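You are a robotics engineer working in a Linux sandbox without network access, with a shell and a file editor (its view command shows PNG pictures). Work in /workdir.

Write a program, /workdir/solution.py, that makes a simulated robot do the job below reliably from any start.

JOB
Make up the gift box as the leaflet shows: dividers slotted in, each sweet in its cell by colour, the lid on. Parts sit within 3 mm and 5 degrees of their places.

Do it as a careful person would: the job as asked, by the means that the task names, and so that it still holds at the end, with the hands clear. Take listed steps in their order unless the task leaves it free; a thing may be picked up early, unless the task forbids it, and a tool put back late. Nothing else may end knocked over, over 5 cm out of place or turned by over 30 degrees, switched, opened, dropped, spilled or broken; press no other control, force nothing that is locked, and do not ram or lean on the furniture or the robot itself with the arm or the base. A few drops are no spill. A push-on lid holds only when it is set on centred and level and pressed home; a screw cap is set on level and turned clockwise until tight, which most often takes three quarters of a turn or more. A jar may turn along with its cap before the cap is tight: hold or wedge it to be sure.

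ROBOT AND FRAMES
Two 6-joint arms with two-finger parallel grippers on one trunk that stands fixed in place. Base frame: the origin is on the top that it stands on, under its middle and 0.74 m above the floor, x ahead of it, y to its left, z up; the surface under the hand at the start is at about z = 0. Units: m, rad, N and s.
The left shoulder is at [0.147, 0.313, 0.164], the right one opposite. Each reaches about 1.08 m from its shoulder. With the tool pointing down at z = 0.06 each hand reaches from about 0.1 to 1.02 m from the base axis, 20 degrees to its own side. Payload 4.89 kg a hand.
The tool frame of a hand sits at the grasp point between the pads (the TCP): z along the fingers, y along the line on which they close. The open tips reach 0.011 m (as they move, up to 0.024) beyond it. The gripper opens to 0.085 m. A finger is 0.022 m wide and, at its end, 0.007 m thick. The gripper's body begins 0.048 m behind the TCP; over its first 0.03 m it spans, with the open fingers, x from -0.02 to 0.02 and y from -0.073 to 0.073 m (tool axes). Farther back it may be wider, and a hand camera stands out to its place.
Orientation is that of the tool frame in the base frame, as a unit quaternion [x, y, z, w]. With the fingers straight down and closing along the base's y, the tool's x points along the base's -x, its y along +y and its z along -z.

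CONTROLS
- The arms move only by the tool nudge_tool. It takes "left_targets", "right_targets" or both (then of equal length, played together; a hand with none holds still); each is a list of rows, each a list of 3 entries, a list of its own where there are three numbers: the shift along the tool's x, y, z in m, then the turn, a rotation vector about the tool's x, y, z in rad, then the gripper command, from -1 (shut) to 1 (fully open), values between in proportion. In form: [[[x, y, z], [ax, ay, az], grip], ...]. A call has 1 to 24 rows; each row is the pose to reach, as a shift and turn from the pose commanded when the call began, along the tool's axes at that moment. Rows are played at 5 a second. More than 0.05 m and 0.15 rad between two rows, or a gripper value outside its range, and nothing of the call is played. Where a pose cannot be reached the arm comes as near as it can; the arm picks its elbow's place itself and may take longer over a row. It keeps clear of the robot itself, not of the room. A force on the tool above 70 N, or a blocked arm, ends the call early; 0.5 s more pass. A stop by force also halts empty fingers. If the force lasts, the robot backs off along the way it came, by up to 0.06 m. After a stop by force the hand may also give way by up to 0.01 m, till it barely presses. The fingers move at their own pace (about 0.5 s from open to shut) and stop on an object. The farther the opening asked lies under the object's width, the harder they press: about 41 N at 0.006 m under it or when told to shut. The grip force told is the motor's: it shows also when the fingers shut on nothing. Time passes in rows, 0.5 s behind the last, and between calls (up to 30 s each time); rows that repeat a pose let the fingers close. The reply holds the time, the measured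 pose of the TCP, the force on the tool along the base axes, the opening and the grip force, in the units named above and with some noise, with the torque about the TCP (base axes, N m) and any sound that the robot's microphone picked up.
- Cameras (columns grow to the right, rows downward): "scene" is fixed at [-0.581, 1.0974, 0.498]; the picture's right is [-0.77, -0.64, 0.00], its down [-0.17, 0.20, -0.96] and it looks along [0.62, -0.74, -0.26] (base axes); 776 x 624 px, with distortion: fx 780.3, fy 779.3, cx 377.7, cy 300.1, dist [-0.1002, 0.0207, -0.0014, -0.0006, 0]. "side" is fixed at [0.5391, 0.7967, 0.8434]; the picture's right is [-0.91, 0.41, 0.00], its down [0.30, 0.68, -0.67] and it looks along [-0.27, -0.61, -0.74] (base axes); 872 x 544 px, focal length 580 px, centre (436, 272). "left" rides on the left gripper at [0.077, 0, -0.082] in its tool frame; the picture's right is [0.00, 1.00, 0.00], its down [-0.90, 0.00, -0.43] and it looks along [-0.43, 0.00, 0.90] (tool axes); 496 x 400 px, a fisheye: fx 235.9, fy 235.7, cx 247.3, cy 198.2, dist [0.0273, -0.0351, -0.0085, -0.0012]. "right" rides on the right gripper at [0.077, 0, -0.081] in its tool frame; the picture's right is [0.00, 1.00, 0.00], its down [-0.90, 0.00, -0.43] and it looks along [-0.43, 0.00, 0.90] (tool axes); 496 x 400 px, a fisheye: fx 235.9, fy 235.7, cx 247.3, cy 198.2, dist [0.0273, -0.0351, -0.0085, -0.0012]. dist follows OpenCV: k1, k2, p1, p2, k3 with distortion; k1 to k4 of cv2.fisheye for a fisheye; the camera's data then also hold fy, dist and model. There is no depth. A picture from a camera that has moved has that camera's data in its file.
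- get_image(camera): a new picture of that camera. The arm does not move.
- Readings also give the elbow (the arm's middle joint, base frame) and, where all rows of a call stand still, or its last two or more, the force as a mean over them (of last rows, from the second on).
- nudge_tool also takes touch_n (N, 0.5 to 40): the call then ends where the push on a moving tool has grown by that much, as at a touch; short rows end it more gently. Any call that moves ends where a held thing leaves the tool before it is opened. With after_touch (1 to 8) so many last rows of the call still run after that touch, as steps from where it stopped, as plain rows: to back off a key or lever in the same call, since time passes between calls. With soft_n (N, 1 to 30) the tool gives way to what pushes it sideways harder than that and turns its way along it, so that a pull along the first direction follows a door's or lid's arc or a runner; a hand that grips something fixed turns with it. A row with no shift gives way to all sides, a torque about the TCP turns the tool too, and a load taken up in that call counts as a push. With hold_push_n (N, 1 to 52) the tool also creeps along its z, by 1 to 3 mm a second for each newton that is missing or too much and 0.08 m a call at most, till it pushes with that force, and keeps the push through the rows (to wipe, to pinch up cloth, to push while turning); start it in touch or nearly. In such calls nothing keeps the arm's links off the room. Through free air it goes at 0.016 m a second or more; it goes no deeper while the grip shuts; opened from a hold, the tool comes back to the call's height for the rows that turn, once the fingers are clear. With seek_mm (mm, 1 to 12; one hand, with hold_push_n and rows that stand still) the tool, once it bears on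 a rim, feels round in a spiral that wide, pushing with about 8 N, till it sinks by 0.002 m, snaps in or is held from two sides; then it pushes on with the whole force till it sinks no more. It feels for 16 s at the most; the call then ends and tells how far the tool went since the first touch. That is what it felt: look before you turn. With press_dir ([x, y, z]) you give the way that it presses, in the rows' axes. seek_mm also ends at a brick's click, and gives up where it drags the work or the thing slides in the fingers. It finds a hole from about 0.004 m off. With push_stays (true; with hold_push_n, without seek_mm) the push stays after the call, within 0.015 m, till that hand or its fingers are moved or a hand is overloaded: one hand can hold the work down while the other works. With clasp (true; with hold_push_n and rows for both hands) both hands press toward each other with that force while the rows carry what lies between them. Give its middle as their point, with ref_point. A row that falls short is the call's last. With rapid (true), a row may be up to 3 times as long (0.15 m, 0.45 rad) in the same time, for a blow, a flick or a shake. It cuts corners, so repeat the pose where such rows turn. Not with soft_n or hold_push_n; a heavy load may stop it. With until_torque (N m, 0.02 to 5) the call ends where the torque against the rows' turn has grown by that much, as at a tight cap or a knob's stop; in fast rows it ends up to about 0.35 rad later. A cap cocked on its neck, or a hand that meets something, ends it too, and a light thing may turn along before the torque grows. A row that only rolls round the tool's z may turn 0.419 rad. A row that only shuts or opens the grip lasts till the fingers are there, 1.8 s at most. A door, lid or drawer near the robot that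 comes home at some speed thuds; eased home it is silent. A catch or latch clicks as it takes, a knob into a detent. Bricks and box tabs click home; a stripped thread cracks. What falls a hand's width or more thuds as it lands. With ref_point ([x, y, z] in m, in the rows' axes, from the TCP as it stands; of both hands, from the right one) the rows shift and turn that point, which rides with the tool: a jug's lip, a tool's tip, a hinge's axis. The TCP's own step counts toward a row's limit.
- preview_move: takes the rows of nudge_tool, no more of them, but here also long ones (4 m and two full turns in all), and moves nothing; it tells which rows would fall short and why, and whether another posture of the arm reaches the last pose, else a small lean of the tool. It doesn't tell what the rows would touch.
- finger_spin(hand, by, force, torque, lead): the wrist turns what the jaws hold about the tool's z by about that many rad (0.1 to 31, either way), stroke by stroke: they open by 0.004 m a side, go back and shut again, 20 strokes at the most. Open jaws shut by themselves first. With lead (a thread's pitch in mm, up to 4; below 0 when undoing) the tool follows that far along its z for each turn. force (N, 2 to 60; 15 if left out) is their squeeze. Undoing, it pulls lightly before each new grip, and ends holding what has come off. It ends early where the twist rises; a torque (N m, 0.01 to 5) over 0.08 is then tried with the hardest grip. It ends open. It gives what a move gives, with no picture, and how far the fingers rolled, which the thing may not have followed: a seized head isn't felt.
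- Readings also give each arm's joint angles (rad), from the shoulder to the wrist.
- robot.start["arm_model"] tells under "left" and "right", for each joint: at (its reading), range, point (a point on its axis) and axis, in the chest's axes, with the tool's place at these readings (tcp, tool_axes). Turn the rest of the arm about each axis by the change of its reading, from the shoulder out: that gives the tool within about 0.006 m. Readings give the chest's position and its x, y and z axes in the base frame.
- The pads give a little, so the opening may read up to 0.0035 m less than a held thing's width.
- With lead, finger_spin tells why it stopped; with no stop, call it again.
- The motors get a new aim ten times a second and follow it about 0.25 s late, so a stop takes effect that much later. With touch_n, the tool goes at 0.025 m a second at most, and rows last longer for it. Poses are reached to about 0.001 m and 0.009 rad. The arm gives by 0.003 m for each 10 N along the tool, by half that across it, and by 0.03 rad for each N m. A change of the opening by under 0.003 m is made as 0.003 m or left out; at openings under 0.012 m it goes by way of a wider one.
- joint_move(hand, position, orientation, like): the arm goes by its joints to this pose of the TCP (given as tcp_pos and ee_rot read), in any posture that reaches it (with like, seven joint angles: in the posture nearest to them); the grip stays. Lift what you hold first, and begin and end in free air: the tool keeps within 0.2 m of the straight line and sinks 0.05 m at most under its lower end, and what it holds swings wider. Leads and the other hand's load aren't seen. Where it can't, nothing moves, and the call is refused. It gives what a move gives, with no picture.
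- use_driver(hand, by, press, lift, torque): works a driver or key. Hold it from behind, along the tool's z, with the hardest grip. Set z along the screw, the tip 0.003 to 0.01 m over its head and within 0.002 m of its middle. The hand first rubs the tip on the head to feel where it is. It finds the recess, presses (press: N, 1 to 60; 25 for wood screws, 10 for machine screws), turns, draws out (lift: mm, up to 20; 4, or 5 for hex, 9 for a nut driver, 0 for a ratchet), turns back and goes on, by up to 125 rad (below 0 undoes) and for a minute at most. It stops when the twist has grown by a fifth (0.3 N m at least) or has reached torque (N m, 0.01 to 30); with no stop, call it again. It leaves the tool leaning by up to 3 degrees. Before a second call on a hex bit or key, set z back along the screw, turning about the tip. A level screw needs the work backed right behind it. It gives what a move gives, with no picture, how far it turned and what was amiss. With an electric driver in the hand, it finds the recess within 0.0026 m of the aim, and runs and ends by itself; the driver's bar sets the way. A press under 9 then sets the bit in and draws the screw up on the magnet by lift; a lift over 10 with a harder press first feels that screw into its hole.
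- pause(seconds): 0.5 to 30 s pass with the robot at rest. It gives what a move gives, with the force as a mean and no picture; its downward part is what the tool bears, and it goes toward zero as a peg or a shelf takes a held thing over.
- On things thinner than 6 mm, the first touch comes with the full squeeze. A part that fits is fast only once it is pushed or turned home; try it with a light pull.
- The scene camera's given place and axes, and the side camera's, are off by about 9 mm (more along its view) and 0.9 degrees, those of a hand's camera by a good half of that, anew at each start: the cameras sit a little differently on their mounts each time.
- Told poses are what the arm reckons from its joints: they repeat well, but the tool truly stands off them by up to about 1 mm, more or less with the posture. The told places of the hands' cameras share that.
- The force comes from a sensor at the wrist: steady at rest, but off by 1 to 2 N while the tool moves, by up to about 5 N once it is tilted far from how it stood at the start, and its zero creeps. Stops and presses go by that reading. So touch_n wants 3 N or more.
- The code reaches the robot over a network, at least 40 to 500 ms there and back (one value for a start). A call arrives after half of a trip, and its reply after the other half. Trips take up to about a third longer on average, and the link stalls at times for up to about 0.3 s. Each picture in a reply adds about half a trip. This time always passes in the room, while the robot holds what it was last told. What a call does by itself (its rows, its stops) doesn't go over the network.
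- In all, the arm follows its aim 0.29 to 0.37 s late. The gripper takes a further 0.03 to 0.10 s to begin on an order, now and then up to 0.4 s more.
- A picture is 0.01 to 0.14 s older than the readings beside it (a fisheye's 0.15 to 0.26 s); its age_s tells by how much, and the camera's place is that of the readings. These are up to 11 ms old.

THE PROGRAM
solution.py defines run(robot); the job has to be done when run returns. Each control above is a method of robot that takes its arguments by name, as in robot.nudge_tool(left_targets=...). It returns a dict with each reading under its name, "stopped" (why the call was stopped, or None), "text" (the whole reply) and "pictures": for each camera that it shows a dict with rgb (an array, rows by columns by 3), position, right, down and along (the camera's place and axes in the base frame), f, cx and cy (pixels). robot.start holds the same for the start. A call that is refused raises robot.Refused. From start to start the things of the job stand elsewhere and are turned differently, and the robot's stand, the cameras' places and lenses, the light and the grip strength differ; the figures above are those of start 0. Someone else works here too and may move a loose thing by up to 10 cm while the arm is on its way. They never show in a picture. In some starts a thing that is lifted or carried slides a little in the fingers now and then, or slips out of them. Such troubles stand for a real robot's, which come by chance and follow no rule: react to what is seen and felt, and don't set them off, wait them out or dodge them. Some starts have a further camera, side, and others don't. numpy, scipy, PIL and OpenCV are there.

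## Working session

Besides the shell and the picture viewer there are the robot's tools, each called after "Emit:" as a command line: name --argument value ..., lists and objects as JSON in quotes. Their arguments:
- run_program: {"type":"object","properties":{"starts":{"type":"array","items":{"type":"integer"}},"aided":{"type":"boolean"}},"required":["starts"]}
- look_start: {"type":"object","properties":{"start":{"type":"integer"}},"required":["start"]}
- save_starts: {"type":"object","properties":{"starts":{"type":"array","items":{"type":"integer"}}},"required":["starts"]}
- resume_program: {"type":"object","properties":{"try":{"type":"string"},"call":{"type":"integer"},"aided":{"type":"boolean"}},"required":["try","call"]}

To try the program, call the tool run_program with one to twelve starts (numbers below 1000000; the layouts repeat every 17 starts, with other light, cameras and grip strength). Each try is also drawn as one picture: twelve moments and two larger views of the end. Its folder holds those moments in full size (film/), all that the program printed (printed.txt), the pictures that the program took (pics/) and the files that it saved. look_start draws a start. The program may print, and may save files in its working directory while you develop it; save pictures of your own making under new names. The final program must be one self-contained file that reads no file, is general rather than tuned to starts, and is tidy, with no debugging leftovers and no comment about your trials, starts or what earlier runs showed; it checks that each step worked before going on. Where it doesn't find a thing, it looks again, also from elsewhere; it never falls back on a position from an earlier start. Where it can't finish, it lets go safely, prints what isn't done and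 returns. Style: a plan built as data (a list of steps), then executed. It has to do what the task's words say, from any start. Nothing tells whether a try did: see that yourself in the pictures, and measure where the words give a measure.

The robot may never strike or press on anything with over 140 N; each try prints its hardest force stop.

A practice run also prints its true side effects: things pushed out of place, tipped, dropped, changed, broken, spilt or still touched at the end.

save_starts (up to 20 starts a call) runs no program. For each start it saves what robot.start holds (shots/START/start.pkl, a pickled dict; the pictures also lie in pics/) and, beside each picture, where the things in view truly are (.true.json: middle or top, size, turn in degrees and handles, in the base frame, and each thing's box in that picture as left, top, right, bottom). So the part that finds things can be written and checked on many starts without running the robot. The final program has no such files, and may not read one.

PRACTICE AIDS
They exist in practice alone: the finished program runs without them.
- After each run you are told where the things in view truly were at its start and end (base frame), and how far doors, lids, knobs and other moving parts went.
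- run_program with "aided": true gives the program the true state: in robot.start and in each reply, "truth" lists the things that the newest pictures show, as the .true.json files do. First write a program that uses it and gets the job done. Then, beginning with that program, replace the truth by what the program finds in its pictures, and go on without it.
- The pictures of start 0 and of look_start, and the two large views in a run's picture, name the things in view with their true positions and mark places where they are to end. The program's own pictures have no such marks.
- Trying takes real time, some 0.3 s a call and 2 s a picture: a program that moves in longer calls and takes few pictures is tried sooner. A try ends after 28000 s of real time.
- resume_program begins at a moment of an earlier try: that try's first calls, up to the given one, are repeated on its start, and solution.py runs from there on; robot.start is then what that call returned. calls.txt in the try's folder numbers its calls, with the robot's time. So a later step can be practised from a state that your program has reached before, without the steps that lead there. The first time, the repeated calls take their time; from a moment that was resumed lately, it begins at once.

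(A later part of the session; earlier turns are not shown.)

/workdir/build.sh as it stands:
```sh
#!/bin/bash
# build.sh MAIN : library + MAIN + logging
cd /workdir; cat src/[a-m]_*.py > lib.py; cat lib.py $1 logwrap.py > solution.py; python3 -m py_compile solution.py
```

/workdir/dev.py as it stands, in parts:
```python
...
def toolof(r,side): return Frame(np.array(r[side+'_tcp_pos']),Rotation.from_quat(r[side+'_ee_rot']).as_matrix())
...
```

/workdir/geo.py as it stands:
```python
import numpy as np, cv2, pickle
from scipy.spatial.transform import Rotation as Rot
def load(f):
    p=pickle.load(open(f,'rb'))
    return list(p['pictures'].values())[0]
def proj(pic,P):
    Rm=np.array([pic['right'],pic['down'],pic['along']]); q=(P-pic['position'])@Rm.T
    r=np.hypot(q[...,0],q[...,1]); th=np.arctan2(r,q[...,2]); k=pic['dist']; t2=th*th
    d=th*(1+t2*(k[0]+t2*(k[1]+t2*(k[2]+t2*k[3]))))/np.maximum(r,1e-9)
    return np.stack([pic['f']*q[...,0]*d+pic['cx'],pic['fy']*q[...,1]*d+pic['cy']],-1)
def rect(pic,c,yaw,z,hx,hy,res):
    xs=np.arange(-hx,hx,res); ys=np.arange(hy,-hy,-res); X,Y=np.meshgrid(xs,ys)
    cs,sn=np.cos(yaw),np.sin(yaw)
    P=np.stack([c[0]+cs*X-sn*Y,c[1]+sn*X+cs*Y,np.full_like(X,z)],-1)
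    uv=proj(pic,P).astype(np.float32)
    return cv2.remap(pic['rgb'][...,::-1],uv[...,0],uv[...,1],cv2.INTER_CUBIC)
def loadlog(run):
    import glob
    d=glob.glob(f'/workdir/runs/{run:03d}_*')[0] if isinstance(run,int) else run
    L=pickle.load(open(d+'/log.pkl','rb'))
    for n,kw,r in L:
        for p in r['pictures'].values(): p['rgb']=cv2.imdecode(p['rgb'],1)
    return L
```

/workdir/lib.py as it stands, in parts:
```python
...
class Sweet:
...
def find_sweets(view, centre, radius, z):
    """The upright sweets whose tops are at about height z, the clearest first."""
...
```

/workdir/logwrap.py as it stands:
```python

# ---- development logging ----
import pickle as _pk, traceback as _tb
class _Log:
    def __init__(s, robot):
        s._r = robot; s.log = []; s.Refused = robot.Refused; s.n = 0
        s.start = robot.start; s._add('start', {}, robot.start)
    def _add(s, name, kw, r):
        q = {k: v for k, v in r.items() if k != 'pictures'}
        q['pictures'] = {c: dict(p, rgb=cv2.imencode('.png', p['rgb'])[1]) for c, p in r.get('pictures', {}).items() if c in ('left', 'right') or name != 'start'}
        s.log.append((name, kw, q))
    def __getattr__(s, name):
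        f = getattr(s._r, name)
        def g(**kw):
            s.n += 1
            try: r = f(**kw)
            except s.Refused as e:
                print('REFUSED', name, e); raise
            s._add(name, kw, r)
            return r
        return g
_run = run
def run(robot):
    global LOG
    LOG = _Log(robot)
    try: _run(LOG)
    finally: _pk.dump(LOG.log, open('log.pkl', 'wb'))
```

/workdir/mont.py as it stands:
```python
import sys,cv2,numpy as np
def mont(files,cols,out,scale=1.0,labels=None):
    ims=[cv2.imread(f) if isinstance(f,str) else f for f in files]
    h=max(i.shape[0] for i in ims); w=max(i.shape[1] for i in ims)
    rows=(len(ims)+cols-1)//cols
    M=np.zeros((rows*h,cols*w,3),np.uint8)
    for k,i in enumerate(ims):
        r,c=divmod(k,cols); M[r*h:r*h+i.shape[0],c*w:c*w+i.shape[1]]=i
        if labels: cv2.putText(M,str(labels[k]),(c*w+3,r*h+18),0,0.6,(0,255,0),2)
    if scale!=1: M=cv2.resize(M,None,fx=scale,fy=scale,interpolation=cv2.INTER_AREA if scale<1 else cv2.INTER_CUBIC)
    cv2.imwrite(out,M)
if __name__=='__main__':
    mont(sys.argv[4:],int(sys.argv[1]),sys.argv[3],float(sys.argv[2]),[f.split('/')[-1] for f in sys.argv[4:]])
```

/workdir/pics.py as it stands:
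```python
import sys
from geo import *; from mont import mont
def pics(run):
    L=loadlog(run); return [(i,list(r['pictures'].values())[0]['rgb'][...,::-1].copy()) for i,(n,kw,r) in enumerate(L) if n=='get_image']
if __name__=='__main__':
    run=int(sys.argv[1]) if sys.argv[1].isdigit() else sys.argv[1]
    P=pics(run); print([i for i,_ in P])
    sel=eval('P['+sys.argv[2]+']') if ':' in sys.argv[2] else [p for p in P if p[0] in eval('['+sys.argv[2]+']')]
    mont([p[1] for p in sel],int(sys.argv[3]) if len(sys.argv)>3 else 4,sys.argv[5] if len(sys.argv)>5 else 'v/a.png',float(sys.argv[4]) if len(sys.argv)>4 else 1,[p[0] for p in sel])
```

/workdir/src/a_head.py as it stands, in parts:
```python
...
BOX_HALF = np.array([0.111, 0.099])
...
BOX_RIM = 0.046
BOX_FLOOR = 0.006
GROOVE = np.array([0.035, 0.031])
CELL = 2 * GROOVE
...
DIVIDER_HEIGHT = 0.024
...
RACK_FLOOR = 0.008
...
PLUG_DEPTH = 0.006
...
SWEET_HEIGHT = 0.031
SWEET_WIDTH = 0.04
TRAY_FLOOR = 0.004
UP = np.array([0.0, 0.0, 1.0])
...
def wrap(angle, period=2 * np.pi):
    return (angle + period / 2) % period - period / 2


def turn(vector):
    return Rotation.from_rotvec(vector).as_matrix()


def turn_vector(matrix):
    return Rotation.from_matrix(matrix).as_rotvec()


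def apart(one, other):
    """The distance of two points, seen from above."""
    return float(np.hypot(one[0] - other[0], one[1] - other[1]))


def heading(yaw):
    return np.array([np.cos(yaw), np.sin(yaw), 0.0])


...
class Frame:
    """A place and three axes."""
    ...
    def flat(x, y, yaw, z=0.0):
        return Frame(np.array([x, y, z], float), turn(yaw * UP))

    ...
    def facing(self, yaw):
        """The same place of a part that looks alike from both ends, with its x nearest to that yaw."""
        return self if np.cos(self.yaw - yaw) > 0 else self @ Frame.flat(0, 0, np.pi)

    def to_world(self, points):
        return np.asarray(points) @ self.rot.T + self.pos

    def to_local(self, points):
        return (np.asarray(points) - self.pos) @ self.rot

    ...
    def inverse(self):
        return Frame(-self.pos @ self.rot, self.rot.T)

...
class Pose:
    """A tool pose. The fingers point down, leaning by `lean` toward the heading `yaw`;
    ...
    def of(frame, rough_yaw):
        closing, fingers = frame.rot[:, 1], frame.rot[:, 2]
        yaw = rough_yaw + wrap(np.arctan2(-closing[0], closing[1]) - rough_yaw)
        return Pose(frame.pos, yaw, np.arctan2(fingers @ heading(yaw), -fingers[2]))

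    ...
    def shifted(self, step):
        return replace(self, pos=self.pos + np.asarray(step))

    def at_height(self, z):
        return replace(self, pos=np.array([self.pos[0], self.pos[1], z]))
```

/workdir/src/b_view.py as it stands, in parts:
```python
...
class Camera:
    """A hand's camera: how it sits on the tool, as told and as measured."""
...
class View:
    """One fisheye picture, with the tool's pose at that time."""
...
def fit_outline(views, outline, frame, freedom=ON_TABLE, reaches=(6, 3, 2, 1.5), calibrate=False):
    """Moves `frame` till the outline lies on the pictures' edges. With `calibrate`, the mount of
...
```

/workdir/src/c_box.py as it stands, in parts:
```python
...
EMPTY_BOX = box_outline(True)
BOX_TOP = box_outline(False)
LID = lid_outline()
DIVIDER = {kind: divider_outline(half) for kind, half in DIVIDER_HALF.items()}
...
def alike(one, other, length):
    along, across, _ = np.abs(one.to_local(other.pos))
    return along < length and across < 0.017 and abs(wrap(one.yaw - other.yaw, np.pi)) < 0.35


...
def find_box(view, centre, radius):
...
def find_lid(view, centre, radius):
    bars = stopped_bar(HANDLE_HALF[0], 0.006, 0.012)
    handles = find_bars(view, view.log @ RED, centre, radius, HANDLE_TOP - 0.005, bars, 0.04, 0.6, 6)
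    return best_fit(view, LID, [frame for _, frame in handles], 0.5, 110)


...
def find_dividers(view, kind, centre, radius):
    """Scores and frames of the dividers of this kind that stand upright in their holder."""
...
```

```bash
cd /workdir && cat > src/m_hand.py <<'E'


# ---------------------------------------------------------------- the hands

FULL_OPENING = 0.085


class Trouble(Exception):
    """A step did not go as it should."""


class Hand:
    def __init__(self, robot, side):
        self.robot, self.side = robot, side
        self.sign = 1 if side == "left" else -1
        self.base = np.array(robot.start["arm_model"][side]["point"][0]) * [1, 1, 0]
        self.asked_opening = FULL_OPENING
        self._read(robot.start)
        self.camera = Camera(robot.start["pictures"][side], self.tool)

    def _read(self, reply):
        def reading(name):
            return np.array(reply[f"{self.side}_{name}"], float)

        self.tool = Frame(reading("tcp_pos"), Rotation.from_quat(reading("ee_rot")).as_matrix())
        self.force = reading("mean force" if f"{self.side}_mean force" in reply else "wrist_force")
        self.torque = reading("torque")
        self.opening, self.squeeze = float(reading("width")), float(reading("grip_force"))
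        self.stopped = reply["stopped"]
        joints = reading("joint angles")
        self.pose = Pose.of(self.tool, self.sign * (joints[6] - joints[0]))

    def neutral_yaw(self, pos):
        """The yaw at which the last joint stands in the middle of its range."""
        x, y = (np.asarray(pos) - self.base)[:2]
        return np.arctan2(y, x) + self.sign * np.arcsin(min(1.0, 0.134 / np.hypot(x, y)))

    def easy_yaw(self, pos, yaw, period=np.pi):
        neutral = self.neutral_yaw(pos)
        return neutral + wrap(yaw - neutral, period)

    def _row(self, frame, origin):
        grip = float(np.clip(2 * self.asked_opening / FULL_OPENING - 1, -1, 1))
        step = origin.inverse() @ frame
        return [step.pos.tolist(), turn_vector(step.rot).tolist(), grip]

    def _play(self, rows, **options):
        self._read(self.robot.nudge_tool(**{self.side + "_targets": rows}, **options))
        if self.stopped:
            raise Trouble(f"the {self.side} hand was stopped: {self.stopped}")

    def _path(self, poses, stride, swing):
        path, last = [], self.pose
        for pose in poses:
            turned = abs(pose.yaw - last.yaw) + abs(pose.lean - last.lean)
            count = max(1, int(np.ceil(max(np.linalg.norm(pose.pos - last.pos) / stride, turned / swing))))
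            for t in np.arange(1, count + 1) / count:
                path.append(Pose(last.pos + t * (pose.pos - last.pos), last.yaw + t * (pose.yaw - last.yaw),
                                 last.lean + t * (pose.lean - last.lean)))
            last = pose
        return path

    def can_go(self, *poses):
        rows = [self._row(pose.frame, self.tool) for pose in self._path(poses, 0.4, 0.8)]
        return "fall short" not in self.robot.preview_move(**{self.side + "_targets": rows})["text"]

    def go(self, *poses, stride=0.03, **options):
        """Moves through the poses on straight lines."""
        path, origin = self._path(poses, stride, 0.11), self.tool
        while path:
            part, path = path[:22], path[22:]
            rows = [self._row(pose.frame, origin) for pose in part]
            self._play(rows + rows[-1:] * (not path), **options)
            origin = part[-1].frame
        if self.off(poses[-1]) > 0.008:
            raise Trouble(f"the {self.side} hand fell short of {poses[-1].pos.round(3)}")

    def off(self, pose):
        """How far the tool, or a point 0.1 m beside it, is from where it would be at that pose."""
        turned = np.hypot(pose.yaw - self.pose.yaw, pose.lean - self.pose.lean)
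        return np.hypot(np.linalg.norm(pose.pos - self.pose.pos), 0.1 * turned)

    def settle(self, pose, tolerance=0.0008):
        """Goes to a pose nearby, and corrects till it is there as exactly as the arm can."""
        for attempt in range(5):
            if self.off(pose) < tolerance + 0.0001 * attempt:
                return
            self.go(pose, stride=0.01)

    def nudge(self, steps):
        """Plays steps (x, y, z, yaw), each along the base's axes and from where the tool stands now."""
        self._play([self._row(Frame(self.tool.pos + step[:3], turn(step[3] * UP) @ self.tool.rot), self.tool)
                    for step in np.asarray(steps, float)])

    def lower(self, depth):
        self.nudge([(0, 0, -depth, 0)] * 3)

    def set_opening(self, opening):
        self.asked_opening = opening
        self.lower(0)

    def look(self):
        picture = self.robot.get_image(camera=self.side)["pictures"][self.side]
        return View(picture, self.camera, self.tool.pos, self.opening)
E
cat > job.py <<'E'


# ---------------------------------------------------------------- the job

LANE_X = 0.32
CARRY_HEIGHT = BOX_RIM + 0.012
HIGH = 0.33
SWEET_GRIP = 0.032
SWEET_OPEN, SWEET_HOLD, SWEET_FREE = 0.053, 0.038, 0.043
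CELL_DIAGONAL = np.radians(38.7)
HANDLE_GRIP = 0.0355


def spot(x, y, z, yaw=0.0, lean=0.0):
    return Pose(np.array([x, y, z]), yaw, lean)


BOX_SPOTS = [spot(0.38, -0.03, 0.28, 0, -0.2), spot(0.36, 0.08, 0.25, -0.5, -0.3), spot(0.36, -0.14, 0.25, 0.5, -0.3)]
RACK_SPOTS = [spot(0.29, -0.25, 0.26, 0, -0.3), spot(0.38, -0.33, 0.26, 0, -0.3), spot(0.3, -0.2, 0.18, -0.8, -0.1),
              spot(0.38, -0.42, 0.18, 0.3, -0.5)]
LID_SPOTS = [spot(0.5, -0.38, 0.28), spot(0.42, -0.3, 0.22, -0.5), spot(0.45, -0.48, 0.22, 0.5)]
TRAY_SPOTS = [spot(0.36, 0.3, 0.22, 0, -0.3)] + [spot(x, y, 0.1, 0, -0.1) for x, y in (
    (0.33, 0.3), (0.33, 0.18), (0.41, 0.24), (0.41, 0.36), (0.34, 0.43), (0.42, 0.48), (0.25, 0.2))]


def swing(way, size, turned=0.0):
    """Steps to and fro, ending where they began."""
    return [(*(t * size * way), t * turned) for t in (0.33, 0.67, 1, 0.5, 0, -0.33, -0.67, -1, -0.5, 0, 0, 0)]


def circle(size):
    return [(*(size * heading(a)), 0) for a in np.arange(13) * np.pi / 6] + [(0, 0, 0, 0)] * 3


class Job:
    def __init__(self, robot):
        self.left, self.right = Hand(robot, "left"), Hand(robot, "right")
        self.box = None
        self.dividers = []
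        self.sweets = []
        self.vacated = []

    # ------------------------------------------------------------ moving about

    def park(self, hand):
        height = max(hand.pose.pos[2], 0.15)
        side = spot(0.38, hand.sign * 0.55, 0.3)
        hand.go(hand.pose.at_height(height), side)

    def clear_hands(self):
        for hand in (self.right, self.left):
            self.park(hand)

    def raise_hands(self):
        for hand in (self.right, self.left):
            hand.go(hand.pose.at_height(HIGH))
            hand.go(spot(0.38, hand.sign * 0.55, HIGH))

    def travel(self, hand, pose):
        """Goes to the pose, over everything on the table."""
        height = max(pose.pos[2], 0.1)
        hand.go(hand.pose.at_height(max(hand.pose.pos[2], 0.1)), pose.at_height(height), pose)

    def search(self, hand, spots, what, find):
        for pose in spots:
            if hand.can_go(hand.pose.at_height(max(hand.pose.pos[2], 0.1)), pose):
                self.travel(hand, pose)
                found = find(hand.look())
                if found:
                    return found
        raise Trouble(f"{what} was not found")

    def sink(self, hand, floor, careful, wiggles, push=3.5):
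        """Lowers the tool till it meets something at about the height `floor`. Stopped higher up,
        it plays the wiggles in turn. It goes by millimetres near the heights in `careful`."""
        hand.lower(0)
        free, wiggles = hand.force[2], list(wiggles)
        while hand.pose.pos[2] > floor - 0.006:
            height = hand.pose.pos[2]
            pushing = hand.force[2] - free
            note('sink', hand.pose.pos * 1000, pushing, hand.torque)
            if pushing < push:
                near = any(-0.003 < height - z < 0.006 for z in (*careful, floor)) or height < floor
                hand.lower(0.001 if near or pushing > 1.5 else 0.0035)
            elif height < floor + 0.002:
                return
            elif wiggles:
                note('wiggle', len(wiggles))
                hand.nudge(wiggles.pop(0))
            else:
                raise Trouble(f"it sticks {1000 * (height - floor):.0f} mm above its place")
        raise Trouble("it met nothing where it should sit")

    # ------------------------------------------------------------ the box

    def locate_box(self, hand):
        fit = self.search(hand, BOX_SPOTS, "the box", lambda view: find_box(view, (0.33, -0.03), 0.25))
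        box = Frame.flat(*fit.frame.pos[:2], fit.frame.yaw)
        self.box = box.facing(self.box.yaw if self.box else 0)

    def track_box(self, view):
        """Measures the box anew. False if it is no longer where it was."""
        fit = fit_outline([view], BOX_TOP, self.box)
        note('track', fit.support, fit.count, self.box.to_local(fit.frame.pos) * 1000, wrap(fit.frame.yaw - self.box.yaw))
        if fit.support < 0.6 or fit.count < 40:
            return False
        self.box = fit.frame
        return True

    def in_box(self, point, margin=0.0):
        return bool(np.all(np.abs(self.box.to_local(point)[:2]) < BOX_HALF + margin))

    def calibrate(self, side):
        """Measures how the hand's camera sits, by looking at the empty box from several sides."""
        hand = getattr(self, side)
        hand.camera.mount = hand.camera.told
        self.locate_box(hand)
        yaw = hand.easy_yaw(self.box.pos, self.box.yaw, np.pi / 2)
        views = []
        for quarters, height, lean in ((0, 0.09, 0), (-1, 0.09, 0), (0, 0.2, -0.4), (1, 0.12, -0.3)):
            hand.go(Pose(self.box.pos + height * UP, yaw + quarters * np.pi / 2, lean))
            views.append(hand.look())
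        fit = fit_outline(views, EMPTY_BOX, self.box, reaches=(12, 8, 4, 2.5, 2, 1.5), calibrate=True)
        note('calib', fit.support, hand.camera.mount.pos)
        if fit.support < 0.8:
            raise Trouble("the pictures of the box do not agree")
        hand.camera.calibrated, self.box = True, fit.frame

    def bring(self, hand, held, place, via=None):
        """Carries a part to just above `place`, a frame in the box. `held` is the part in the tool's frame."""
        def above(height):
            part = self.box @ place
            frame = replace(part, pos=np.array([*part.pos[:2], height])) @ held.inverse()
            pose = Pose.of(frame, 0)
            return replace(pose, yaw=hand.easy_yaw(pose.pos, pose.yaw, 2 * np.pi))
        return above

    # ------------------------------------------------------------ dividers

    def spot_dividers(self, view):
        for kind in DIVIDER:
            for score, frame in find_dividers(view, kind, (0.23, -0.28), 0.25):
                if not self.in_box(frame.pos, 0.01):
                    self.dividers.append((score, kind, frame))
        self.dividers.sort(key=lambda entry: -entry[0])

    def next_divider(self, kind):
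        def known(least):
            return [frame for score, its_kind, frame in self.dividers if its_kind == kind and score > least]

        looks = 0

        def find(view):
            nonlocal looks
            looks += 1
            self.spot_dividers(view)
            return looks > 1 and known(0)

        frame = (known(0) or self.search(self.right, RACK_SPOTS, f"a {kind} divider", find))[0]
        self.dividers = [entry for entry in self.dividers if not alike(entry[2], frame, 0.1)]
        return frame

    def divider_grip(self, kind, divider):
        """A way to take the divider that the arm can reach: the tool in the divider's frame, and the way there."""
        hand = self.right
        ways = [(0, 0), (-0.26, 0), (0.26, 0), (-0.26, 0.008), (-0.5, 0.004)]
        if kind == "long":
            ways += [(-0.26, 0.03), (-0.5, 0.03), (-0.65, 0.035), (-0.78, 0.035)]
        easy = hand.easy_yaw(divider.pos, divider.yaw)
        other = easy - np.pi * np.sign(easy - hand.neutral_yaw(divider.pos))
        for lean, along in ways:
            for yaw in (easy, other, 2 * easy - other):
                part = divider.facing(yaw)
                grip = spot(along, 0, 0.0075 + 0.0245 * np.cos(lean) + 0.004 * abs(lean), 0, lean).frame
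                pose = Pose.of(part @ grip, yaw)
                hover = pose.shifted((CARRY_HEIGHT - RACK_FLOOR) * UP)
                lane = replace(hover, pos=np.array([LANE_X, max(hover.pos[1], -0.25), hover.pos[2]]))
                inward = 0.004 * (hand.base - pose.pos) / np.linalg.norm(hand.base - pose.pos)
                route = [hand.pose.at_height(max(hand.pose.pos[2], 0.1)), lane, hover]
                if abs(yaw - hand.neutral_yaw(divider.pos)) < 3.3 and hand.can_go(*route, pose.shifted(inward), hover.shifted(inward)):
                    note('grip', lean, along, yaw)
                    return part, grip, route
        raise Trouble(f"the {kind} divider is out of reach")

    def take_divider(self, kind):
        hand = self.right
        part, grip, route = self.divider_grip(kind, self.next_divider(kind))
        hand.asked_opening = 0.024
        hand.go(*route)
        for height in (0.03, 0.0):
            fit = fit_outline([hand.look()], DIVIDER[kind], part, (0.003, 0.01, 0, 0, 0, 0.05), (4, 3, 2, 1.5))
            note('divider', fit.support, fit.count, part.to_local(fit.frame.pos) * 1000, wrap(fit.frame.yaw - part.yaw))
            if fit.support < 0.5:
                self.dividers = []
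                raise Trouble(f"the {kind} divider is not where it was seen")
            part = fit.frame
            pose = Pose.of(part @ grip, hand.pose.yaw)
            if height:
                hand.settle(pose.shifted(height * UP))
        hand.go(pose, stride=0.005, touch_n=6)
        hand.set_opening(0)
        if not 0.002 < hand.opening < 0.006:
            raise Trouble(f"the fingers missed the {kind} divider")
        held = hand.tool.inverse() @ part
        hand.go(route[2], stride=0.01)
        held = self.measure_held(hand.look(), DIVIDER[kind], held, (0.003, 0.002, 0, 0, 0, 0.02))
        hand.go(route[1])
        return held

    def measure_held(self, view, outline, held, freedom):
        fit = fit_outline([view], outline, view.tool @ held, freedom, (4, 3, 2, 1.5))
        new = view.tool.inverse() @ fit.frame
        step = held.inverse() @ new
        note('held', fit.support, fit.count, step.pos * 1000, turn_vector(step.rot))
        return new

    def over(self, hand, place, held, height):
        """The pose that holds a part level over `place`, a frame in the box, with its foot at that height."""
        part = self.box @ replace(place, pos=np.array([*place.pos[:2], height]))
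        pose = Pose.of(part @ held.inverse(), 0)
        return replace(pose, yaw=hand.easy_yaw(pose.pos, pose.yaw, 2 * np.pi))

    def best_place(self, hand, places, held, cost):
        """Of several ways to set a part down in the box, the best one that the arm can reach."""
        for place in sorted(places, key=lambda place: cost(self.over(hand, place, held, 0))):
            if hand.can_go(self.over(hand, place, held, CARRY_HEIGHT), self.over(hand, place, held, BOX_FLOOR)):
                return place
        raise Trouble("its place in the box is out of reach")

    def slot_divider(self, kind, side):
        hand = self.right
        held = self.take_divider(kind)
        x, y, yaw = (0, side * GROOVE[1], 0) if kind == "long" else (side * GROOVE[0], 0, np.pi / 2)
        place = self.best_place(hand, [Frame.flat(x, y, yaw + k * np.pi) for k in (0, 1)], held, lambda pose: (
            abs(pose.yaw - hand.neutral_yaw(pose.pos)) - 6 * pose.lean * np.cos(pose.yaw)))
        hand.go(self.over(hand, place, held, CARRY_HEIGHT))
        for height in (BOX_RIM + 0.005, BOX_RIM + 0.003):
            view = hand.look()
            if not self.track_box(view):
                raise Trouble("the box has been moved")
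            held = self.measure_held(view, DIVIDER[kind], held, (0.003, 0.002, 0, 0, 0, 0.02))
            hand.settle(self.over(hand, place, held, height))
        heights = [self.over(hand, place, held, z).pos[2] for z in (BOX_FLOOR, BOX_RIM, BOX_FLOOR + DIVIDER_HEIGHT)]
        along, across = heading(hand.pose.yaw), heading(hand.pose.yaw + np.pi / 2)
        wiggles = [swing(across, 0.0015), swing(along, 0.0015), swing(across, 0.0025), circle(0.002),
                   swing(along, 0.003), swing(across, 0, 0.02), circle(0.003)]
        self.sink(hand, heights[0], heights[1:2 + (kind == "short")], wiggles)
        note('home', (hand.pose.pos[2] - heights[0]) * 1000)
        hand.set_opening(0.016)
        hand.go(hand.pose.shifted(0.06 * UP), stride=0.015)
        self.track_box(hand.look())

    # ------------------------------------------------------------ sweets

    def spot_sweets(self, view, centre=(0.33, 0.3), radius=0.28):
        """Brings the list of loose sweets up to date, and gives those that this picture shows."""
        seen = [sweet for sweet in find_sweets(view, centre, radius, TRAY_FLOOR + SWEET_HEIGHT)
                if not self.in_box(sweet.top, 0.02)]
        self.sweets = seen + [old for old in self.sweets if all(apart(old.top, new.top) > 0.03 for new in seen)]
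        return seen

    def next_sweet(self, colour):
        def known():
            return [sweet for sweet in self.sweets if sweet.colour == colour]

        def find(view):
            self.spot_sweets(view)
            return known()

        sweets = known() or self.search(self.left, TRAY_SPOTS, f"a {colour} sweet", find)
        sweet = max(sweets, key=lambda sweet: min(sweet.contrast, 0.6) + apart(sweet.top, self.left.base))
        self.sweets.remove(sweet)
        return sweet

    def finger_room(self, top, yaw):
        """How far the open fingers, closing across that heading, would be from the other sweets."""
        frame = Frame.flat(*top[:2], yaw)
        gaps = [np.abs(frame.to_local(other.top)[:2]) - [0.011, SWEET_OPEN / 2 + 0.012]
                for other in self.sweets if apart(other.top, top) > 0.02]
        return min([np.linalg.norm(np.maximum(gap, 0)) - SWEET_WIDTH / 2 for gap in gaps] + [0.01])

    def sweet_route(self, top, leans):
        hand = self.left
        outward = np.arctan2(*(top - hand.base)[1::-1])
        for lean in leans:
            middle = outward if lean else hand.neutral_yaw(top)
            turns = np.radians([0, 20, -20, 40, -40] + ([] if lean else [60, -60, 80, -80]))
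            for yaw in sorted(middle + turns, key=lambda yaw: -round(self.finger_room(top, yaw) / 0.004))[:3]:
                pose = self.sweet_pose(top, yaw, lean)
                hover = pose.shifted((CARRY_HEIGHT - TRAY_FLOOR) * UP)
                route = [hand.pose.at_height(max(hand.pose.pos[2], 0.09)), hover]
                if hand.can_go(*route, pose.shifted(-0.004 * heading(outward)), hover.shifted(-0.004 * heading(outward))):
                    return route
        return None

    @staticmethod
    def sweet_pose(top, yaw, lean):
        """The tool's pose with the pads on the widest part of the sweet."""
        waist = top - (SWEET_HEIGHT - 0.0135) * UP
        fingers = Pose(waist, yaw, lean).frame.rot[:, 2]
        return Pose(waist - (SWEET_GRIP - 0.0135) * fingers, yaw, lean)

    def see_sweet(self, view, top, radius):
        found = find_sweets(view, top, radius, top[2])
        return min(found, key=lambda sweet: apart(sweet.top, top), default=None)

    def take_sweet(self, sweet):
        hand = self.left
        route = self.sweet_route(sweet.top, (0, -0.3, -0.5, -0.7))
        if not route:
            raise Trouble(f"the {sweet.colour} sweet is out of reach")
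        hand.asked_opening = SWEET_OPEN
        hand.go(*route)
        yaw, lean = route[-1].yaw, route[-1].lean
        for height in (0.03, 0.0):
            seen = self.spot_sweets(hand.look(), sweet.top, 0.12)
            same = [new for new in seen if new.colour == sweet.colour and apart(new.top, sweet.top) < 0.012]
            if not same:
                raise Trouble(f"the {sweet.colour} sweet is not where it was seen")
            note('sweet', sweet.colour, lean, (same[0].top - sweet.top) * 1000, same[0].contrast, len(seen))
            sweet = same[0]
            self.sweets.remove(sweet)
            if height:
                hand.settle(self.sweet_pose(sweet.top, yaw, lean).shifted(height * UP), 0.0012)
        hand.go(self.sweet_pose(sweet.top, yaw, lean), stride=0.004, touch_n=4)
        hand.set_opening(SWEET_HOLD)
        note('hold', hand.opening, hand.squeeze)
        if hand.squeeze < 1.5:
            raise Trouble(f"the fingers missed the {sweet.colour} sweet")
        held = hand.tool.to_local(sweet.top)
        self.vacated.append(sweet.top)
        hand.go(hand.pose.shifted((CARRY_HEIGHT - TRAY_FLOOR) * UP), stride=0.01)
        return held

    def set_down(self, floor):
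        """Lowers the held sweet till the tool is at that height or it stands, and lets go."""
        hand = self.left
        hand.lower(0)
        free = hand.force[2]
        while hand.pose.pos[2] > floor and hand.force[2] - free < 1.5:
            hand.lower(np.clip(hand.pose.pos[2] - floor - 0.004, 0.001, 0.004))
            note('down', hand.pose.pos * 1000, hand.force[2] - free, hand.opening, hand.squeeze)
        hand.set_opening(SWEET_FREE)
        hand.nudge([(0, 0, z, 0) for z in np.linspace(0.005, 0.05, 10)] + [(0, 0, 0.05, 0)])

    def place_sweet(self, colour, column, row):
        hand = self.left
        held = self.take_sweet(self.next_sweet(colour))
        if abs(hand.pose.lean) > 0.1:
            free = [top for top in self.vacated if all(apart(top, other.top) > 0.06 for other in self.sweets)]
            top = max(free, key=lambda top: apart(top, hand.base))
            pose = self.sweet_pose(top, hand.pose.yaw, hand.pose.lean)
            hand.go(pose.at_height(hand.pose.pos[2]), pose.shifted(0.012 * UP))
            self.set_down(pose.pos[2] - 0.001)
            held = self.take_sweet(Sweet(colour, top, 1.0))
        cell = np.array([column * CELL[0], row * CELL[1], 0])
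        places = [Frame.flat(*cell[:2], np.pi / 2 + side * CELL_DIAGONAL + k * np.pi) for side in (1, -1) for k in (0, 1)]

        def foot(top):
            level = spot(0, 0, 0).frame
            return Frame(top - SWEET_HEIGHT * level.rot.T @ UP, level.rot.T)

        place = self.best_place(hand, places, foot(held), lambda pose: (
            abs(pose.yaw - hand.neutral_yaw(pose.pos)) - 15 * heading(pose.yaw) @ (pose.pos - self.box.pos)))
        hand.go(self.over(hand, place, foot(held), CARRY_HEIGHT))
        for height in (0.036, 0.034):
            view = hand.look()
            if not self.track_box(view):
                raise Trouble("the box has been moved")
            seen = self.see_sweet(view, view.tool.to_world(held), 0.02)
            note('in hand', seen and (view.tool.to_local(seen.top) - held) * 1000, hand.opening, hand.squeeze)
            if hand.squeeze < 1.5:
                raise Trouble("the sweet has slipped out")
            if seen:
                held = view.tool.to_local(seen.top)
            hand.settle(self.over(hand, place, foot(held), height), 0.001)
        self.set_down(self.over(hand, place, foot(held), BOX_FLOOR - 0.001).pos[2])
        view = hand.look()
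        self.track_box(view)
        top = self.box.to_world(cell + (BOX_FLOOR + SWEET_HEIGHT) * UP)
        seen = self.see_sweet(view, top, 0.02)
        note('placed', seen and (seen.colour, (self.box.to_local(seen.top) - cell) * 1000))

    # ------------------------------------------------------------ the lid

    def put_lid_on(self):
        hand = self.right
        yaw = hand.easy_yaw(self.box.pos, self.box.yaw)
        self.travel(hand, Pose(self.box.pos + 0.11 * UP, yaw))
        view = hand.look()
        self.track_box(view)
        lid = self.search(hand, LID_SPOTS, "the lid", lambda view: find_lid(view, (0.5, -0.35), 0.25)).frame
        yaw = hand.easy_yaw(lid.pos, lid.yaw)
        lid = lid.facing(yaw)
        hand.asked_opening = 0.035
        self.travel(hand, Pose(lid.pos + 0.11 * UP, yaw))
        for height in (0.03, 0.0):
            fit = fit_outline([hand.look()], LID, lid)
            note('lid', fit.support, fit.count, lid.to_local(fit.frame.pos) * 1000, wrap(fit.frame.yaw - lid.yaw))
            if fit.support < 0.5:
                raise Trouble("the lid is not where it was seen")
            lid = fit.frame
            pose = Pose.of(lid @ spot(0, 0, HANDLE_GRIP).frame, yaw)
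            if height:
                hand.settle(pose.shifted(height * UP))
        hand.go(pose, stride=0.005, touch_n=6)
        hand.set_opening(0)
        if not 0.011 < hand.opening < 0.017:
            raise Trouble("the fingers missed the lid's handle")
        held = hand.tool.inverse() @ lid
        hand.go(hand.pose.shifted(CARRY_HEIGHT * UP), stride=0.01)
        freedom = (0.003, 0.002, 0.002, 0.01, 0.03, 0.02)
        held = self.measure_held(hand.look(), LID, held, freedom)
        hand.go(replace(hand.pose, pos=np.array([LANE_X + 0.03, hand.pose.pos[1], hand.pose.pos[2]])))
        place = self.best_place(hand, [Frame.flat(0, 0, k * np.pi) for k in (0, 1)], held,
                                lambda pose: abs(pose.yaw - hand.neutral_yaw(pose.pos)))
        hover = self.over(hand, place, held, CARRY_HEIGHT)
        hand.go(replace(hover, pos=np.array([LANE_X, hover.pos[1] - 0.1, hover.pos[2]])))
        keep = self.box
        self.track_box(hand.look()); self.box = keep
        hand.go(self.over(hand, place, held, BOX_RIM + 0.03))
        self.track_box(hand.look()); self.box = keep
        hand.go(self.over(hand, place, held, BOX_RIM + 0.008))
        held = self.measure_held(hand.look(), LID, held, freedom)
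        hand.settle(self.over(hand, place, held, BOX_RIM + 0.003))
        home = self.over(hand, place, held, BOX_RIM - PLUG_DEPTH).pos[2]
        still = np.zeros(3)
        wiggles = [circle(0.001), swing(still, 0, 0.012), circle(0.002), swing(still, 0, 0.025), circle(0.003)]
        self.sink(hand, home, [home + PLUG_DEPTH], wiggles, 5.0)
        for _ in range(5):
            hand.lower(0.001)
            note('press', (hand.pose.pos[2] - home) * 1000, hand.force, hand.torque)
        hand.lower(-0.005)
        hand.set_opening(0.035)
        hand.go(hand.pose.shifted(0.06 * UP), stride=0.015)
        fit = fit_outline([hand.look()], LID, self.box @ Frame.flat(0, 0, 0, BOX_RIM - PLUG_DEPTH), freedom)
        note('lid on', fit.support, self.box.to_local(fit.frame.pos) * 1000, turn_vector(self.box.rot.T @ fit.frame.rot))


LEAFLET = [["pink", "green", "purple"],
           ["white", "yellow", "white"],
           ["purple", "green", "pink"]]

PLAN = [("raise the hands", Job.raise_hands, ()),
        ("look at the box with the left hand", Job.calibrate, ("left",)),
        ("clear the hands", Job.clear_hands, ()),
        ("look at the box with the right hand", Job.calibrate, ("right",)),
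        *[(f"slot in a {kind} divider", Job.slot_divider, (kind, side)) for kind in ("long", "short") for side in (1, -1)],
        ("clear the hands", Job.clear_hands, ()),
        *[(f"put the {colour} sweet in row {row + 1}, cell {column + 1}", Job.place_sweet, (colour, column - 1, 1 - row))
          for row, colours in enumerate(LEAFLET) for column, colour in enumerate(colours)],
        ("clear the hands", Job.clear_hands, ()),
        ("put the lid on", Job.put_lid_on, ()),
        ("clear the hands", Job.clear_hands, ())]


def run(robot):
    job = Job(robot)
    for name, action, arguments in PLAN:
        for attempt in range(3):
            try:
                note('STEP', name)
                action(job, *arguments)
                break
            except Trouble as trouble:
                print(f"{name}: {trouble}"); note('TROUBLE', str(trouble))
                for hand in (job.left, job.right):
                    if hand.pose.pos[2] < 0.2:
                        hand.look()
                        if hand.squeeze > 1.5 and hand.opening > 0.002:
                            return
                        hand.go(hand.pose.at_height(0.16), stride=0.01); hand.look()
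        else:
            return
E
python3 - <<'E'
p='/workdir/logwrap.py'; s=open(p).read()
s=s.replace('''_run = run
''','''_NOTES = []
def note(*a):
    def f(x):
        if isinstance(x, np.ndarray): return np.array2string(x, precision=3 if np.abs(x).max() < 0.5 else 1, suppress_small=True, separator=',').replace(' ', '')
        if isinstance(x, (float, np.floating)): return f'{x:.3f}'
        if isinstance(x, tuple): return ' '.join(map(f, x))
        return str(x)
    _NOTES.append(f'{len(LOG.log) - 1} ' + f(a))
_run = run
''').replace("    finally: _pk.dump(LOG.log, open('log.pkl', 'wb'))","    finally: _pk.dump(LOG.log, open('log.pkl', 'wb')); open('notes.txt', 'w').write('\\n'.join(_NOTES) + '\\n')")
open(p,'w').write(s)
E
./build.sh job.py
```

```text
(no output)
```

Emit:
run_program --starts '[0]' --aided true

```text
start 0: the program ran to its end; ended at 609 s after 436 calls; force stops 0; side effects: none; picture: runs/013_start0/film.png
truly, at the start (base frame, m): wooden gift box middle [0.345, 0.048, 0.023], turned 8.0 degrees; long divider middle [0.138, -0.176, 0.02], turned -95.0 degrees; short divider middle [0.206, -0.181, 0.02], turned -95.0 degrees; long divider middle [0.172, -0.178, 0.02], turned -95.0 degrees; short divider middle [0.24, -0.184, 0.02], turned -95.0 degrees; pink mochi sweet middle [0.45, 0.407, 0.02], turned -90.0 degrees; green mochi sweet middle [0.376, 0.48, 0.02], turned -53.0 degrees; purple mochi sweet middle [0.303, 0.332, 0.02], turned -16.0 degrees; white mochi sweet middle [0.376, 0.406, 0.02], turned 21.0 degrees; yellow mochi sweet middle [0.302, 0.48, 0.02], turned 58.0 degrees; white mochi sweet middle [0.451, 0.333, 0.02], turned 95.0 degrees; purple mochi sweet middle [0.377, 0.332, 0.02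], turned 132.0 degrees; green mochi sweet middle [0.302, 0.406, 0.02], turned 169.0 degrees; pink mochi sweet middle [0.45, 0.481, 0.02], turned -154.0 degrees; clear lid middle [0.48, -0.245, 0.016], turned 9.0 degrees; gift box leaflet middle [0.625, 0.159, 0.133], turned -89.0 degrees
truly, at the end (base frame, m): wooden gift box middle [0.347, 0.047, 0.023], turned 9.0 degrees; long divider middle [0.351, 0.016, 0.018], turned -172.0 degrees; short divider middle [0.381, 0.052, 0.018], turned -81.0 degrees; long divider middle [0.342, 0.078, 0.018], turned -171.0 degrees; short divider middle [0.312, 0.042, 0.018], turned -81.0 degrees; pink mochi sweet middle [0.268, 0.098, 0.022], turned -149.0 degrees; green mochi sweet middle [0.338, 0.108, 0.022], turned -23.0 degrees; purple mochi sweet middle [0.407, 0.119, 0.022], turned -10.0 degrees; white mochi sweet middle [0.416, 0.057, 0.022], turned -51.0 degrees; yellow mochi sweet middle [0.349, 0.044, 0.022], turned -27.0 degrees; white mochi sweet middle [0.281, 0.034, 0.022], turned 46.0 degrees; purple mochi sweet middle [0.379, 0.331, 0.02], turned 133.0 degrees; green mochi sweet middle [0.302, 0.406, 0.02], turned 169.0 degrees; pink mochi sweet middle [0.45, 0.481, 0.02], turned -154.0 degrees; clear lid middle [0.48, -0.245, 0.016], turned 9.0 degrees; sweets tray middle [0.376, 0.406, 0.006], turned -90.0 degrees
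put the purple sweet in row 1, cell 3: the purple sweet is not where it was seen
put the purple sweet in row 3, cell 1: the purple sweet is not where it was seen
put the purple sweet in row 3, cell 1: the purple sweet is not where it was seen
put the purple sweet in row 3, cell 1: the purple sweet is not where it was seen
```

```bash
cd /workdir; grep -v " sink \| down " runs/013_start0/notes.txt | cut -c1-150
```

```text
0 STEP raise the hands
4 STEP look at the box with the left hand
15 calib 0.977 [0.078,0.002,-0.081]
15 STEP clear the hands
17 STEP look at the box with the right hand
28 calib 0.948 [0.075,-0.003,-0.084]
28 STEP slot in a long divider
35 grip 0 0 1.498
38 divider 0.777 87 [1.2,-1.2,0.] -0.001
41 divider 0.770 94 [2.1,0.1,0.] -0.003
45 held 0.906 58 [-0.06,0.132,-0.] [0.,0.,0.007]
49 track 0.965 245 [0.3,-0.5,0.] -0.001
49 held 0.922 59 [0.029,-0.003,-0.] [0.,-0.,0.002]
52 track 0.972 247 [0.,0.5,0.] -0.000
52 held 0.906 58 [0.008,-0.009,0.] [0.,0.,-0.001]
77 home 0.200
80 track 1.000 260 [-0.1,-0.5,0.] -0.000
80 STEP slot in a long divider
81 grip 0 0 1.499
83 divider 0.730 89 [2.4,-0.5,0.] -0.002
85 divider 0.820 100 [0.055,-0.039,0.] -0.001
89 held 0.862 56 [-0.,-0.9,-0.] [-0.,-0.,0.007]
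93 track 0.980 247 [-0.401,0.025,0.] 0.001
93 held 0.906 58 [0.095,-0.006,-0.] [0.,0.,0.001]
95 track 0.972 243 [0.046,0.212,0.] -0.001
95 held 0.875 56 [-0.005,-0.032,-0.] [0.,0.,-0.]
122 home -0.000
125 track 0.992 256 [-0.007,0.163,0.] 0.003
125 STEP slot in a short divider
126 grip 0 0 1.498
128 divider 0.800 80 [2.,-1.7,0.] -0.001
132 divider 0.855 94 [0.395,0.017,0.] 0.001
136 held 0.909 50 [0.177,0.264,0.] [0.,0.,0.01]
140 track 0.966 252 [0.341,0.07,0.] -0.000
140 held 1.000 55 [-0.101,0.039,0.] [-0.,0.,0.]
142 track 0.950 246 [-0.089,-0.207,0.] -0.000
142 held 0.946 53 [0.022,-0.051,0.] [-0.,-0.,-0.]
172 home 0.300
175 track 0.985 256 [0.107,-0.007,0.] 0.000
175 STEP slot in a short divider
176 grip 0 0 1.498
178 divider 0.909 100 [1.8,-1.9,0.] 0.001
182 divider 0.855 94 [0.123,0.153,0.] 0.001
186 held 0.891 49 [-0.028,0.23,0.] [0.,-0.,0.006]
190 track 0.966 252 [0.191,0.499,0.] 0.000
190 held 0.945 52 [-0.054,0.047,0.] [-0.,0.,-0.]
192 track 0.958 249 [-0.022,0.102,0.] -0.000
192 held 0.927 51 [0.136,-0.005,-0.] [0.,0.,-0.]
200 wiggle 7
220 home 0.300
223 track 0.996 263 [0.5,-0.4,0.] 0.002
223 STEP clear the hands
226 STEP put the pink sweet in row 1, cell 1
241 sweet pink 0 [1.4,-0.4,0.] 1.327 6
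243 sweet pink 0 [-0.23,-0.138,0.] 1.344 5
245 hold 0.039 1.900
249 track 0.835 106 [0.3,0.9,0.] 0.000
249 in hand [0.141,-0.267,-0.001] 0.039 2.100
251 track 0.697 69 [-0.083,-0.014,0.] -0.002
251 in hand [0.038,0.029,-0.] 0.039 1.700
267 track 0.754 95 [-0.092,0.006,0.] 0.001
267 placed pink [0.3,-0.1,37.]
267 STEP put the green sweet in row 1, cell 2
270 sweet green 0 [0.3,0.8,0.] 1.172 4
272 sweet green 0 [-0.309,0.049,0.] 1.120 4
274 hold 0.040 6.400
278 track 0.908 217 [0.5,-0.6,0.] 0.002
278 in hand [-0.5,0.1,-0.] 0.040 5.800
280 track 0.917 166 [-0.294,-0.023,0.] 0.001
280 in hand [-0.027,0.06,-0.] 0.040 5.500
296 track 0.983 236 [-0.013,-0.079,0.] -0.001
296 placed green [0.1,-0.1,37.]
296 STEP put the purple sweet in row 1, cell 3
299 sweet purple 0 [-2.2,0.6,0.] 0.526 5
301 TROUBLE the purple sweet is not where it was seen
304 STEP put the purple sweet in row 1, cell 3
307 sweet purple 0 [0.034,0.031,0.] 1.171 2
309 sweet purple 0 [-0.302,-0.113,0.] 1.168 2
311 hold 0.039 3.500
315 track 0.909 190 [0.,-0.8,0.] -0.000
315 in hand [-0.203,0.045,-0.] 0.039 3.400
317 track 0.910 142 [0.097,0.174,0.] 0.000
317 in hand [0.02,-0.022,0.] 0.039 3.400
333 track 0.971 199 [-0.321,-0.026,0.] -0.000
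333 placed purple [0.6,0.4,37.]
333 STEP put the white sweet in row 2, cell 1
336 sweet white 0 [0.131,-0.382,0.] 1.097 3
338 sweet white 0 [0.054,-0.006,0.] 1.015 3
340 hold 0.040 5.500
344 track 1.000 215 [-0.5,1.2,0.] -0.001
344 in hand [5.4,-0.1,-0.] 0.040 8.200
346 track 0.927 191 [0.247,0.213,0.] -0.000
346 in hand [-0.002,-0.014,-0.] 0.040 7.500
357 track 1.000 216 [0.6,-0.7,0.] 0.004
357 placed white [2.9,-2.9,37.]
357 STEP put the yellow sweet in row 2, cell 2
360 sweet yellow 0 [-0.377,0.173,0.] 1.085 3
362 sweet yellow 0 [0.029,0.272,0.] 1.174 3
364 hold 0.039 2.400
368 track 1.000 259 [-0.1,-0.6,0.] -0.001
368 in hand None 0.038 2.200
371 track 0.996 238 [0.431,-0.057,0.] 0.000
371 in hand [2.9,1.,-0.] 0.038 2.000
385 track 1.000 266 [-0.1,-1.,0.] 0.000
385 placed yellow [1.3,-2.6,37.]
385 STEP put the white sweet in row 2, cell 3
388 sweet white 0 [-0.,-0.7,0.] 1.131 4
390 sweet white 0 [0.081,-0.074,0.] 1.001 3
392 hold 0.040 4.600
396 track 0.906 202 [-0.4,-0.6,0.] 0.002
396 in hand [0.251,-0.143,-0.001] 0.040 3.900
398 track 0.946 159 [0.122,0.233,0.] -0.000
398 in hand [0.019,0.002,-0.] 0.040 3.500
414 track 0.982 222 [0.6,0.4,0.] 0.001
414 placed white [-0.3,0.2,37.]
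414 STEP put the purple sweet in row 3, cell 1
417 sweet purple 0 [-2.2,-0.4,0.] 0.471 2
419 TROUBLE the purple sweet is not where it was seen
422 STEP put the purple sweet in row 3, cell 1
425 TROUBLE the purple sweet is not where it was seen
428 STEP put the purple sweet in row 3, cell 1
431 sweet purple 0 [-1.4,-0.6,0.] 0.510 2
433 TROUBLE the purple sweet is not where it was seen
```

```bash
cd /workdir && ls -l --time-style=full-iso runs/012_start*/log.pkl runs/012_start*/solution.py | awk '{print $7,$9}' | sort | cut -c1-70; python3 pics.py 13 "299,301,419,425,338,344,346,357,362,368,371,385" 4 0.85; cat > held.py <<'E'
import sys
from dev import *
np.set_printoptions(precision=1,suppress=True,linewidth=200)
def held(run,verbose=True):
    L=loadlog(run); last=None
    for i,(n,kw,r) in enumerate(L):
        if 'left_tcp_pos' in r: last=r
        if n!='get_image' or not r.get('truth'): continue
        side=kw['camera']; T=toolof(last,side)
        t=min(r['truth'],key=lambda t:np.linalg.norm(np.array(t['centre'])-T.pos+0.015*UP))
        p=T.to_local(t['centre'])*1000
        if last[side+'_grip_force']>1 and np.linalg.norm(p)<60: print(i,t['name'][:12],p,'tilt',t['tilt'],'yaw',round(np.degrees(wrap(np.radians(t['yaw'])-T.yaw,np.pi))),'z',t['foot_top_z'],last[side+'_width'],last[side+'_grip_force'])
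if __name__=='__main__': held(sys.argv[1])
E
python3 held.py runs/013_start0
```

```text
21:03:39.194190694 runs/012_start15/solution.py
21:03:39.458290253 runs/012_start11/solution.py
21:03:39.884523518 runs/012_start12/solution.py
21:03:40.304057898 runs/012_start7/solution.py
21:03:57.317148546 runs/012_start14/solution.py
21:03:57.805030125 runs/012_start10/solution.py
21:03:59.740573510 runs/012_start9/solution.py
21:04:00.845611910 runs/012_start2/solution.py
21:04:20.266785481 runs/012_start3/solution.py
21:04:20.878750789 runs/012_start1/solution.py
21:04:24.168387442 runs/012_start8/solution.py
21:04:24.493470654 runs/012_start4/solution.py
21:05:09.658675310 runs/012_start11/log.pkl
21:05:10.746675356 runs/012_start12/log.pkl
21:05:13.073257521 runs/012_start7/log.pkl
21:05:13.634078502 runs/012_start15/log.pkl
21:05:23.364676582 runs/012_start14/log.pkl
21:05:27.975713560 runs/012_start2/log.pkl
21:05:31.131396378 runs/012_start9/log.pkl
21:05:35.057963996 runs/012_start10/log.pkl
21:05:44.414823279 runs/012_start8/log.pkl
21:05:44.694676788 runs/012_start1/log.pkl
21:05:44.965841773 runs/012_start4/log.pkl
21:05:46.466676862 runs/012_start3/log.pkl
[7, 9, 11, 13, 15, 20, 22, 24, 26, 28, 31, 34, 38, 41, 45, 49, 52, 80, 83, 85, 89, 93, 95, 125, 128, 132, 136, 140, 142, 175, 178, 182, 186, 190, 192, 223, 229, 232, 235, 238, 241, 243, 249, 251, 267, 270, 272, 278, 280, 296, 299, 301, 302, 304, 307, 309, 315, 317, 333, 336, 338, 344, 346, 357, 360, 362, 368, 371, 385, 388, 390, 396, 398, 414, 417, 419, 420, 422, 425, 426, 428, 431, 433, 434, 436]
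45 long divider [ 0.6  0.  20.4] tilt 0 yaw 0 z [0.058, 0.082] 0.004 37.5
49 long divider [ 0.7  0.4 20.7] tilt 0 yaw 0 z [0.058, 0.082] 0.004 36.8
52 long divider [ 0.3 -0.  20.8] tilt 0 yaw 0 z [0.051, 0.075] 0.004 36.9
89 long divider [ 0.8 -0.  19.9] tilt 0 yaw 0 z [0.057, 0.082] 0.004 37.1
93 long divider [ 0.8 -0.1 20.4] tilt 0 yaw 0 z [0.058, 0.082] 0.004 36.6
95 long divider [ 0.9 -0.4 20.5] tilt 0 yaw 0 z [0.051, 0.076] 0.004 36.8
136 short divide [ 0.8  0.1 20. ] tilt 180 yaw 0 z [0.058, 0.082] 0.004 37.2
140 short divide [ 0.1 -0.2 20.6] tilt 180 yaw 0 z [0.057, 0.081] 0.004 37.2
142 short divide [ 0.1  0.4 20.3] tilt 180 yaw 0 z [0.051, 0.075] 0.004 37.7
186 short divide [ 0.9  0.1 20.5] tilt 180 yaw 0 z [0.056, 0.082] 0.004 36.8
190 short divide [ 0.1 -0.3 20.5] tilt 180 yaw 0 z [0.057, 0.081] 0.004 37.3
192 short divide [ 0.7  0.7 21. ] tilt 180 yaw 0 z [0.051, 0.076] 0.004 37.3
249 pink mochi s [-0.2 -0.8 16. ] tilt 0 yaw 73 z [0.058, 0.09] 0.0387 2.1
251 pink mochi s [-0.1 -0.4 16.4] tilt 0 yaw 73 z [0.036, 0.068] 0.0387 1.7
278 green mochi  [ 0.9  0.  15.9] tilt 0 yaw -83 z [0.057, 0.088] 0.0397 5.8
280 green mochi  [ 0.6 -0.9 16.6] tilt 0 yaw -83 z [0.037, 0.068] 0.0397 5.5
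315 purple mochi [ 0.1 -0.  16.6] tilt 0 yaw -71 z [0.058, 0.09] 0.0391 3.4
317 purple mochi [ 0.4 -0.4 17.4] tilt 0 yaw -71 z [0.036, 0.067] 0.0391 3.4
344 white mochi  [ 0.  -0.4 21.5] tilt 0 yaw 88 z [0.051, 0.083] 0.0397 8.2
346 white mochi  [-0.  -0.7 21.9] tilt 0 yaw 88 z [0.031, 0.062] 0.0397 7.5
368 yellow mochi [-0.8 -0.3 18.1] tilt 3 yaw 15 z [0.053, 0.087] 0.0384 2.2
371 yellow mochi [-0.8 -0.4 17.5] tilt 3 yaw 15 z [0.033, 0.067] 0.0384 2.0
396 white mochi  [-0.1 -0.  16.6] tilt 0 yaw -8 z [0.058, 0.089] 0.0397 3.9
398 white mochi  [-0.5 -0.6 15.8] tilt 0 yaw -9 z [0.036, 0.067] 0.0397 3.5
```

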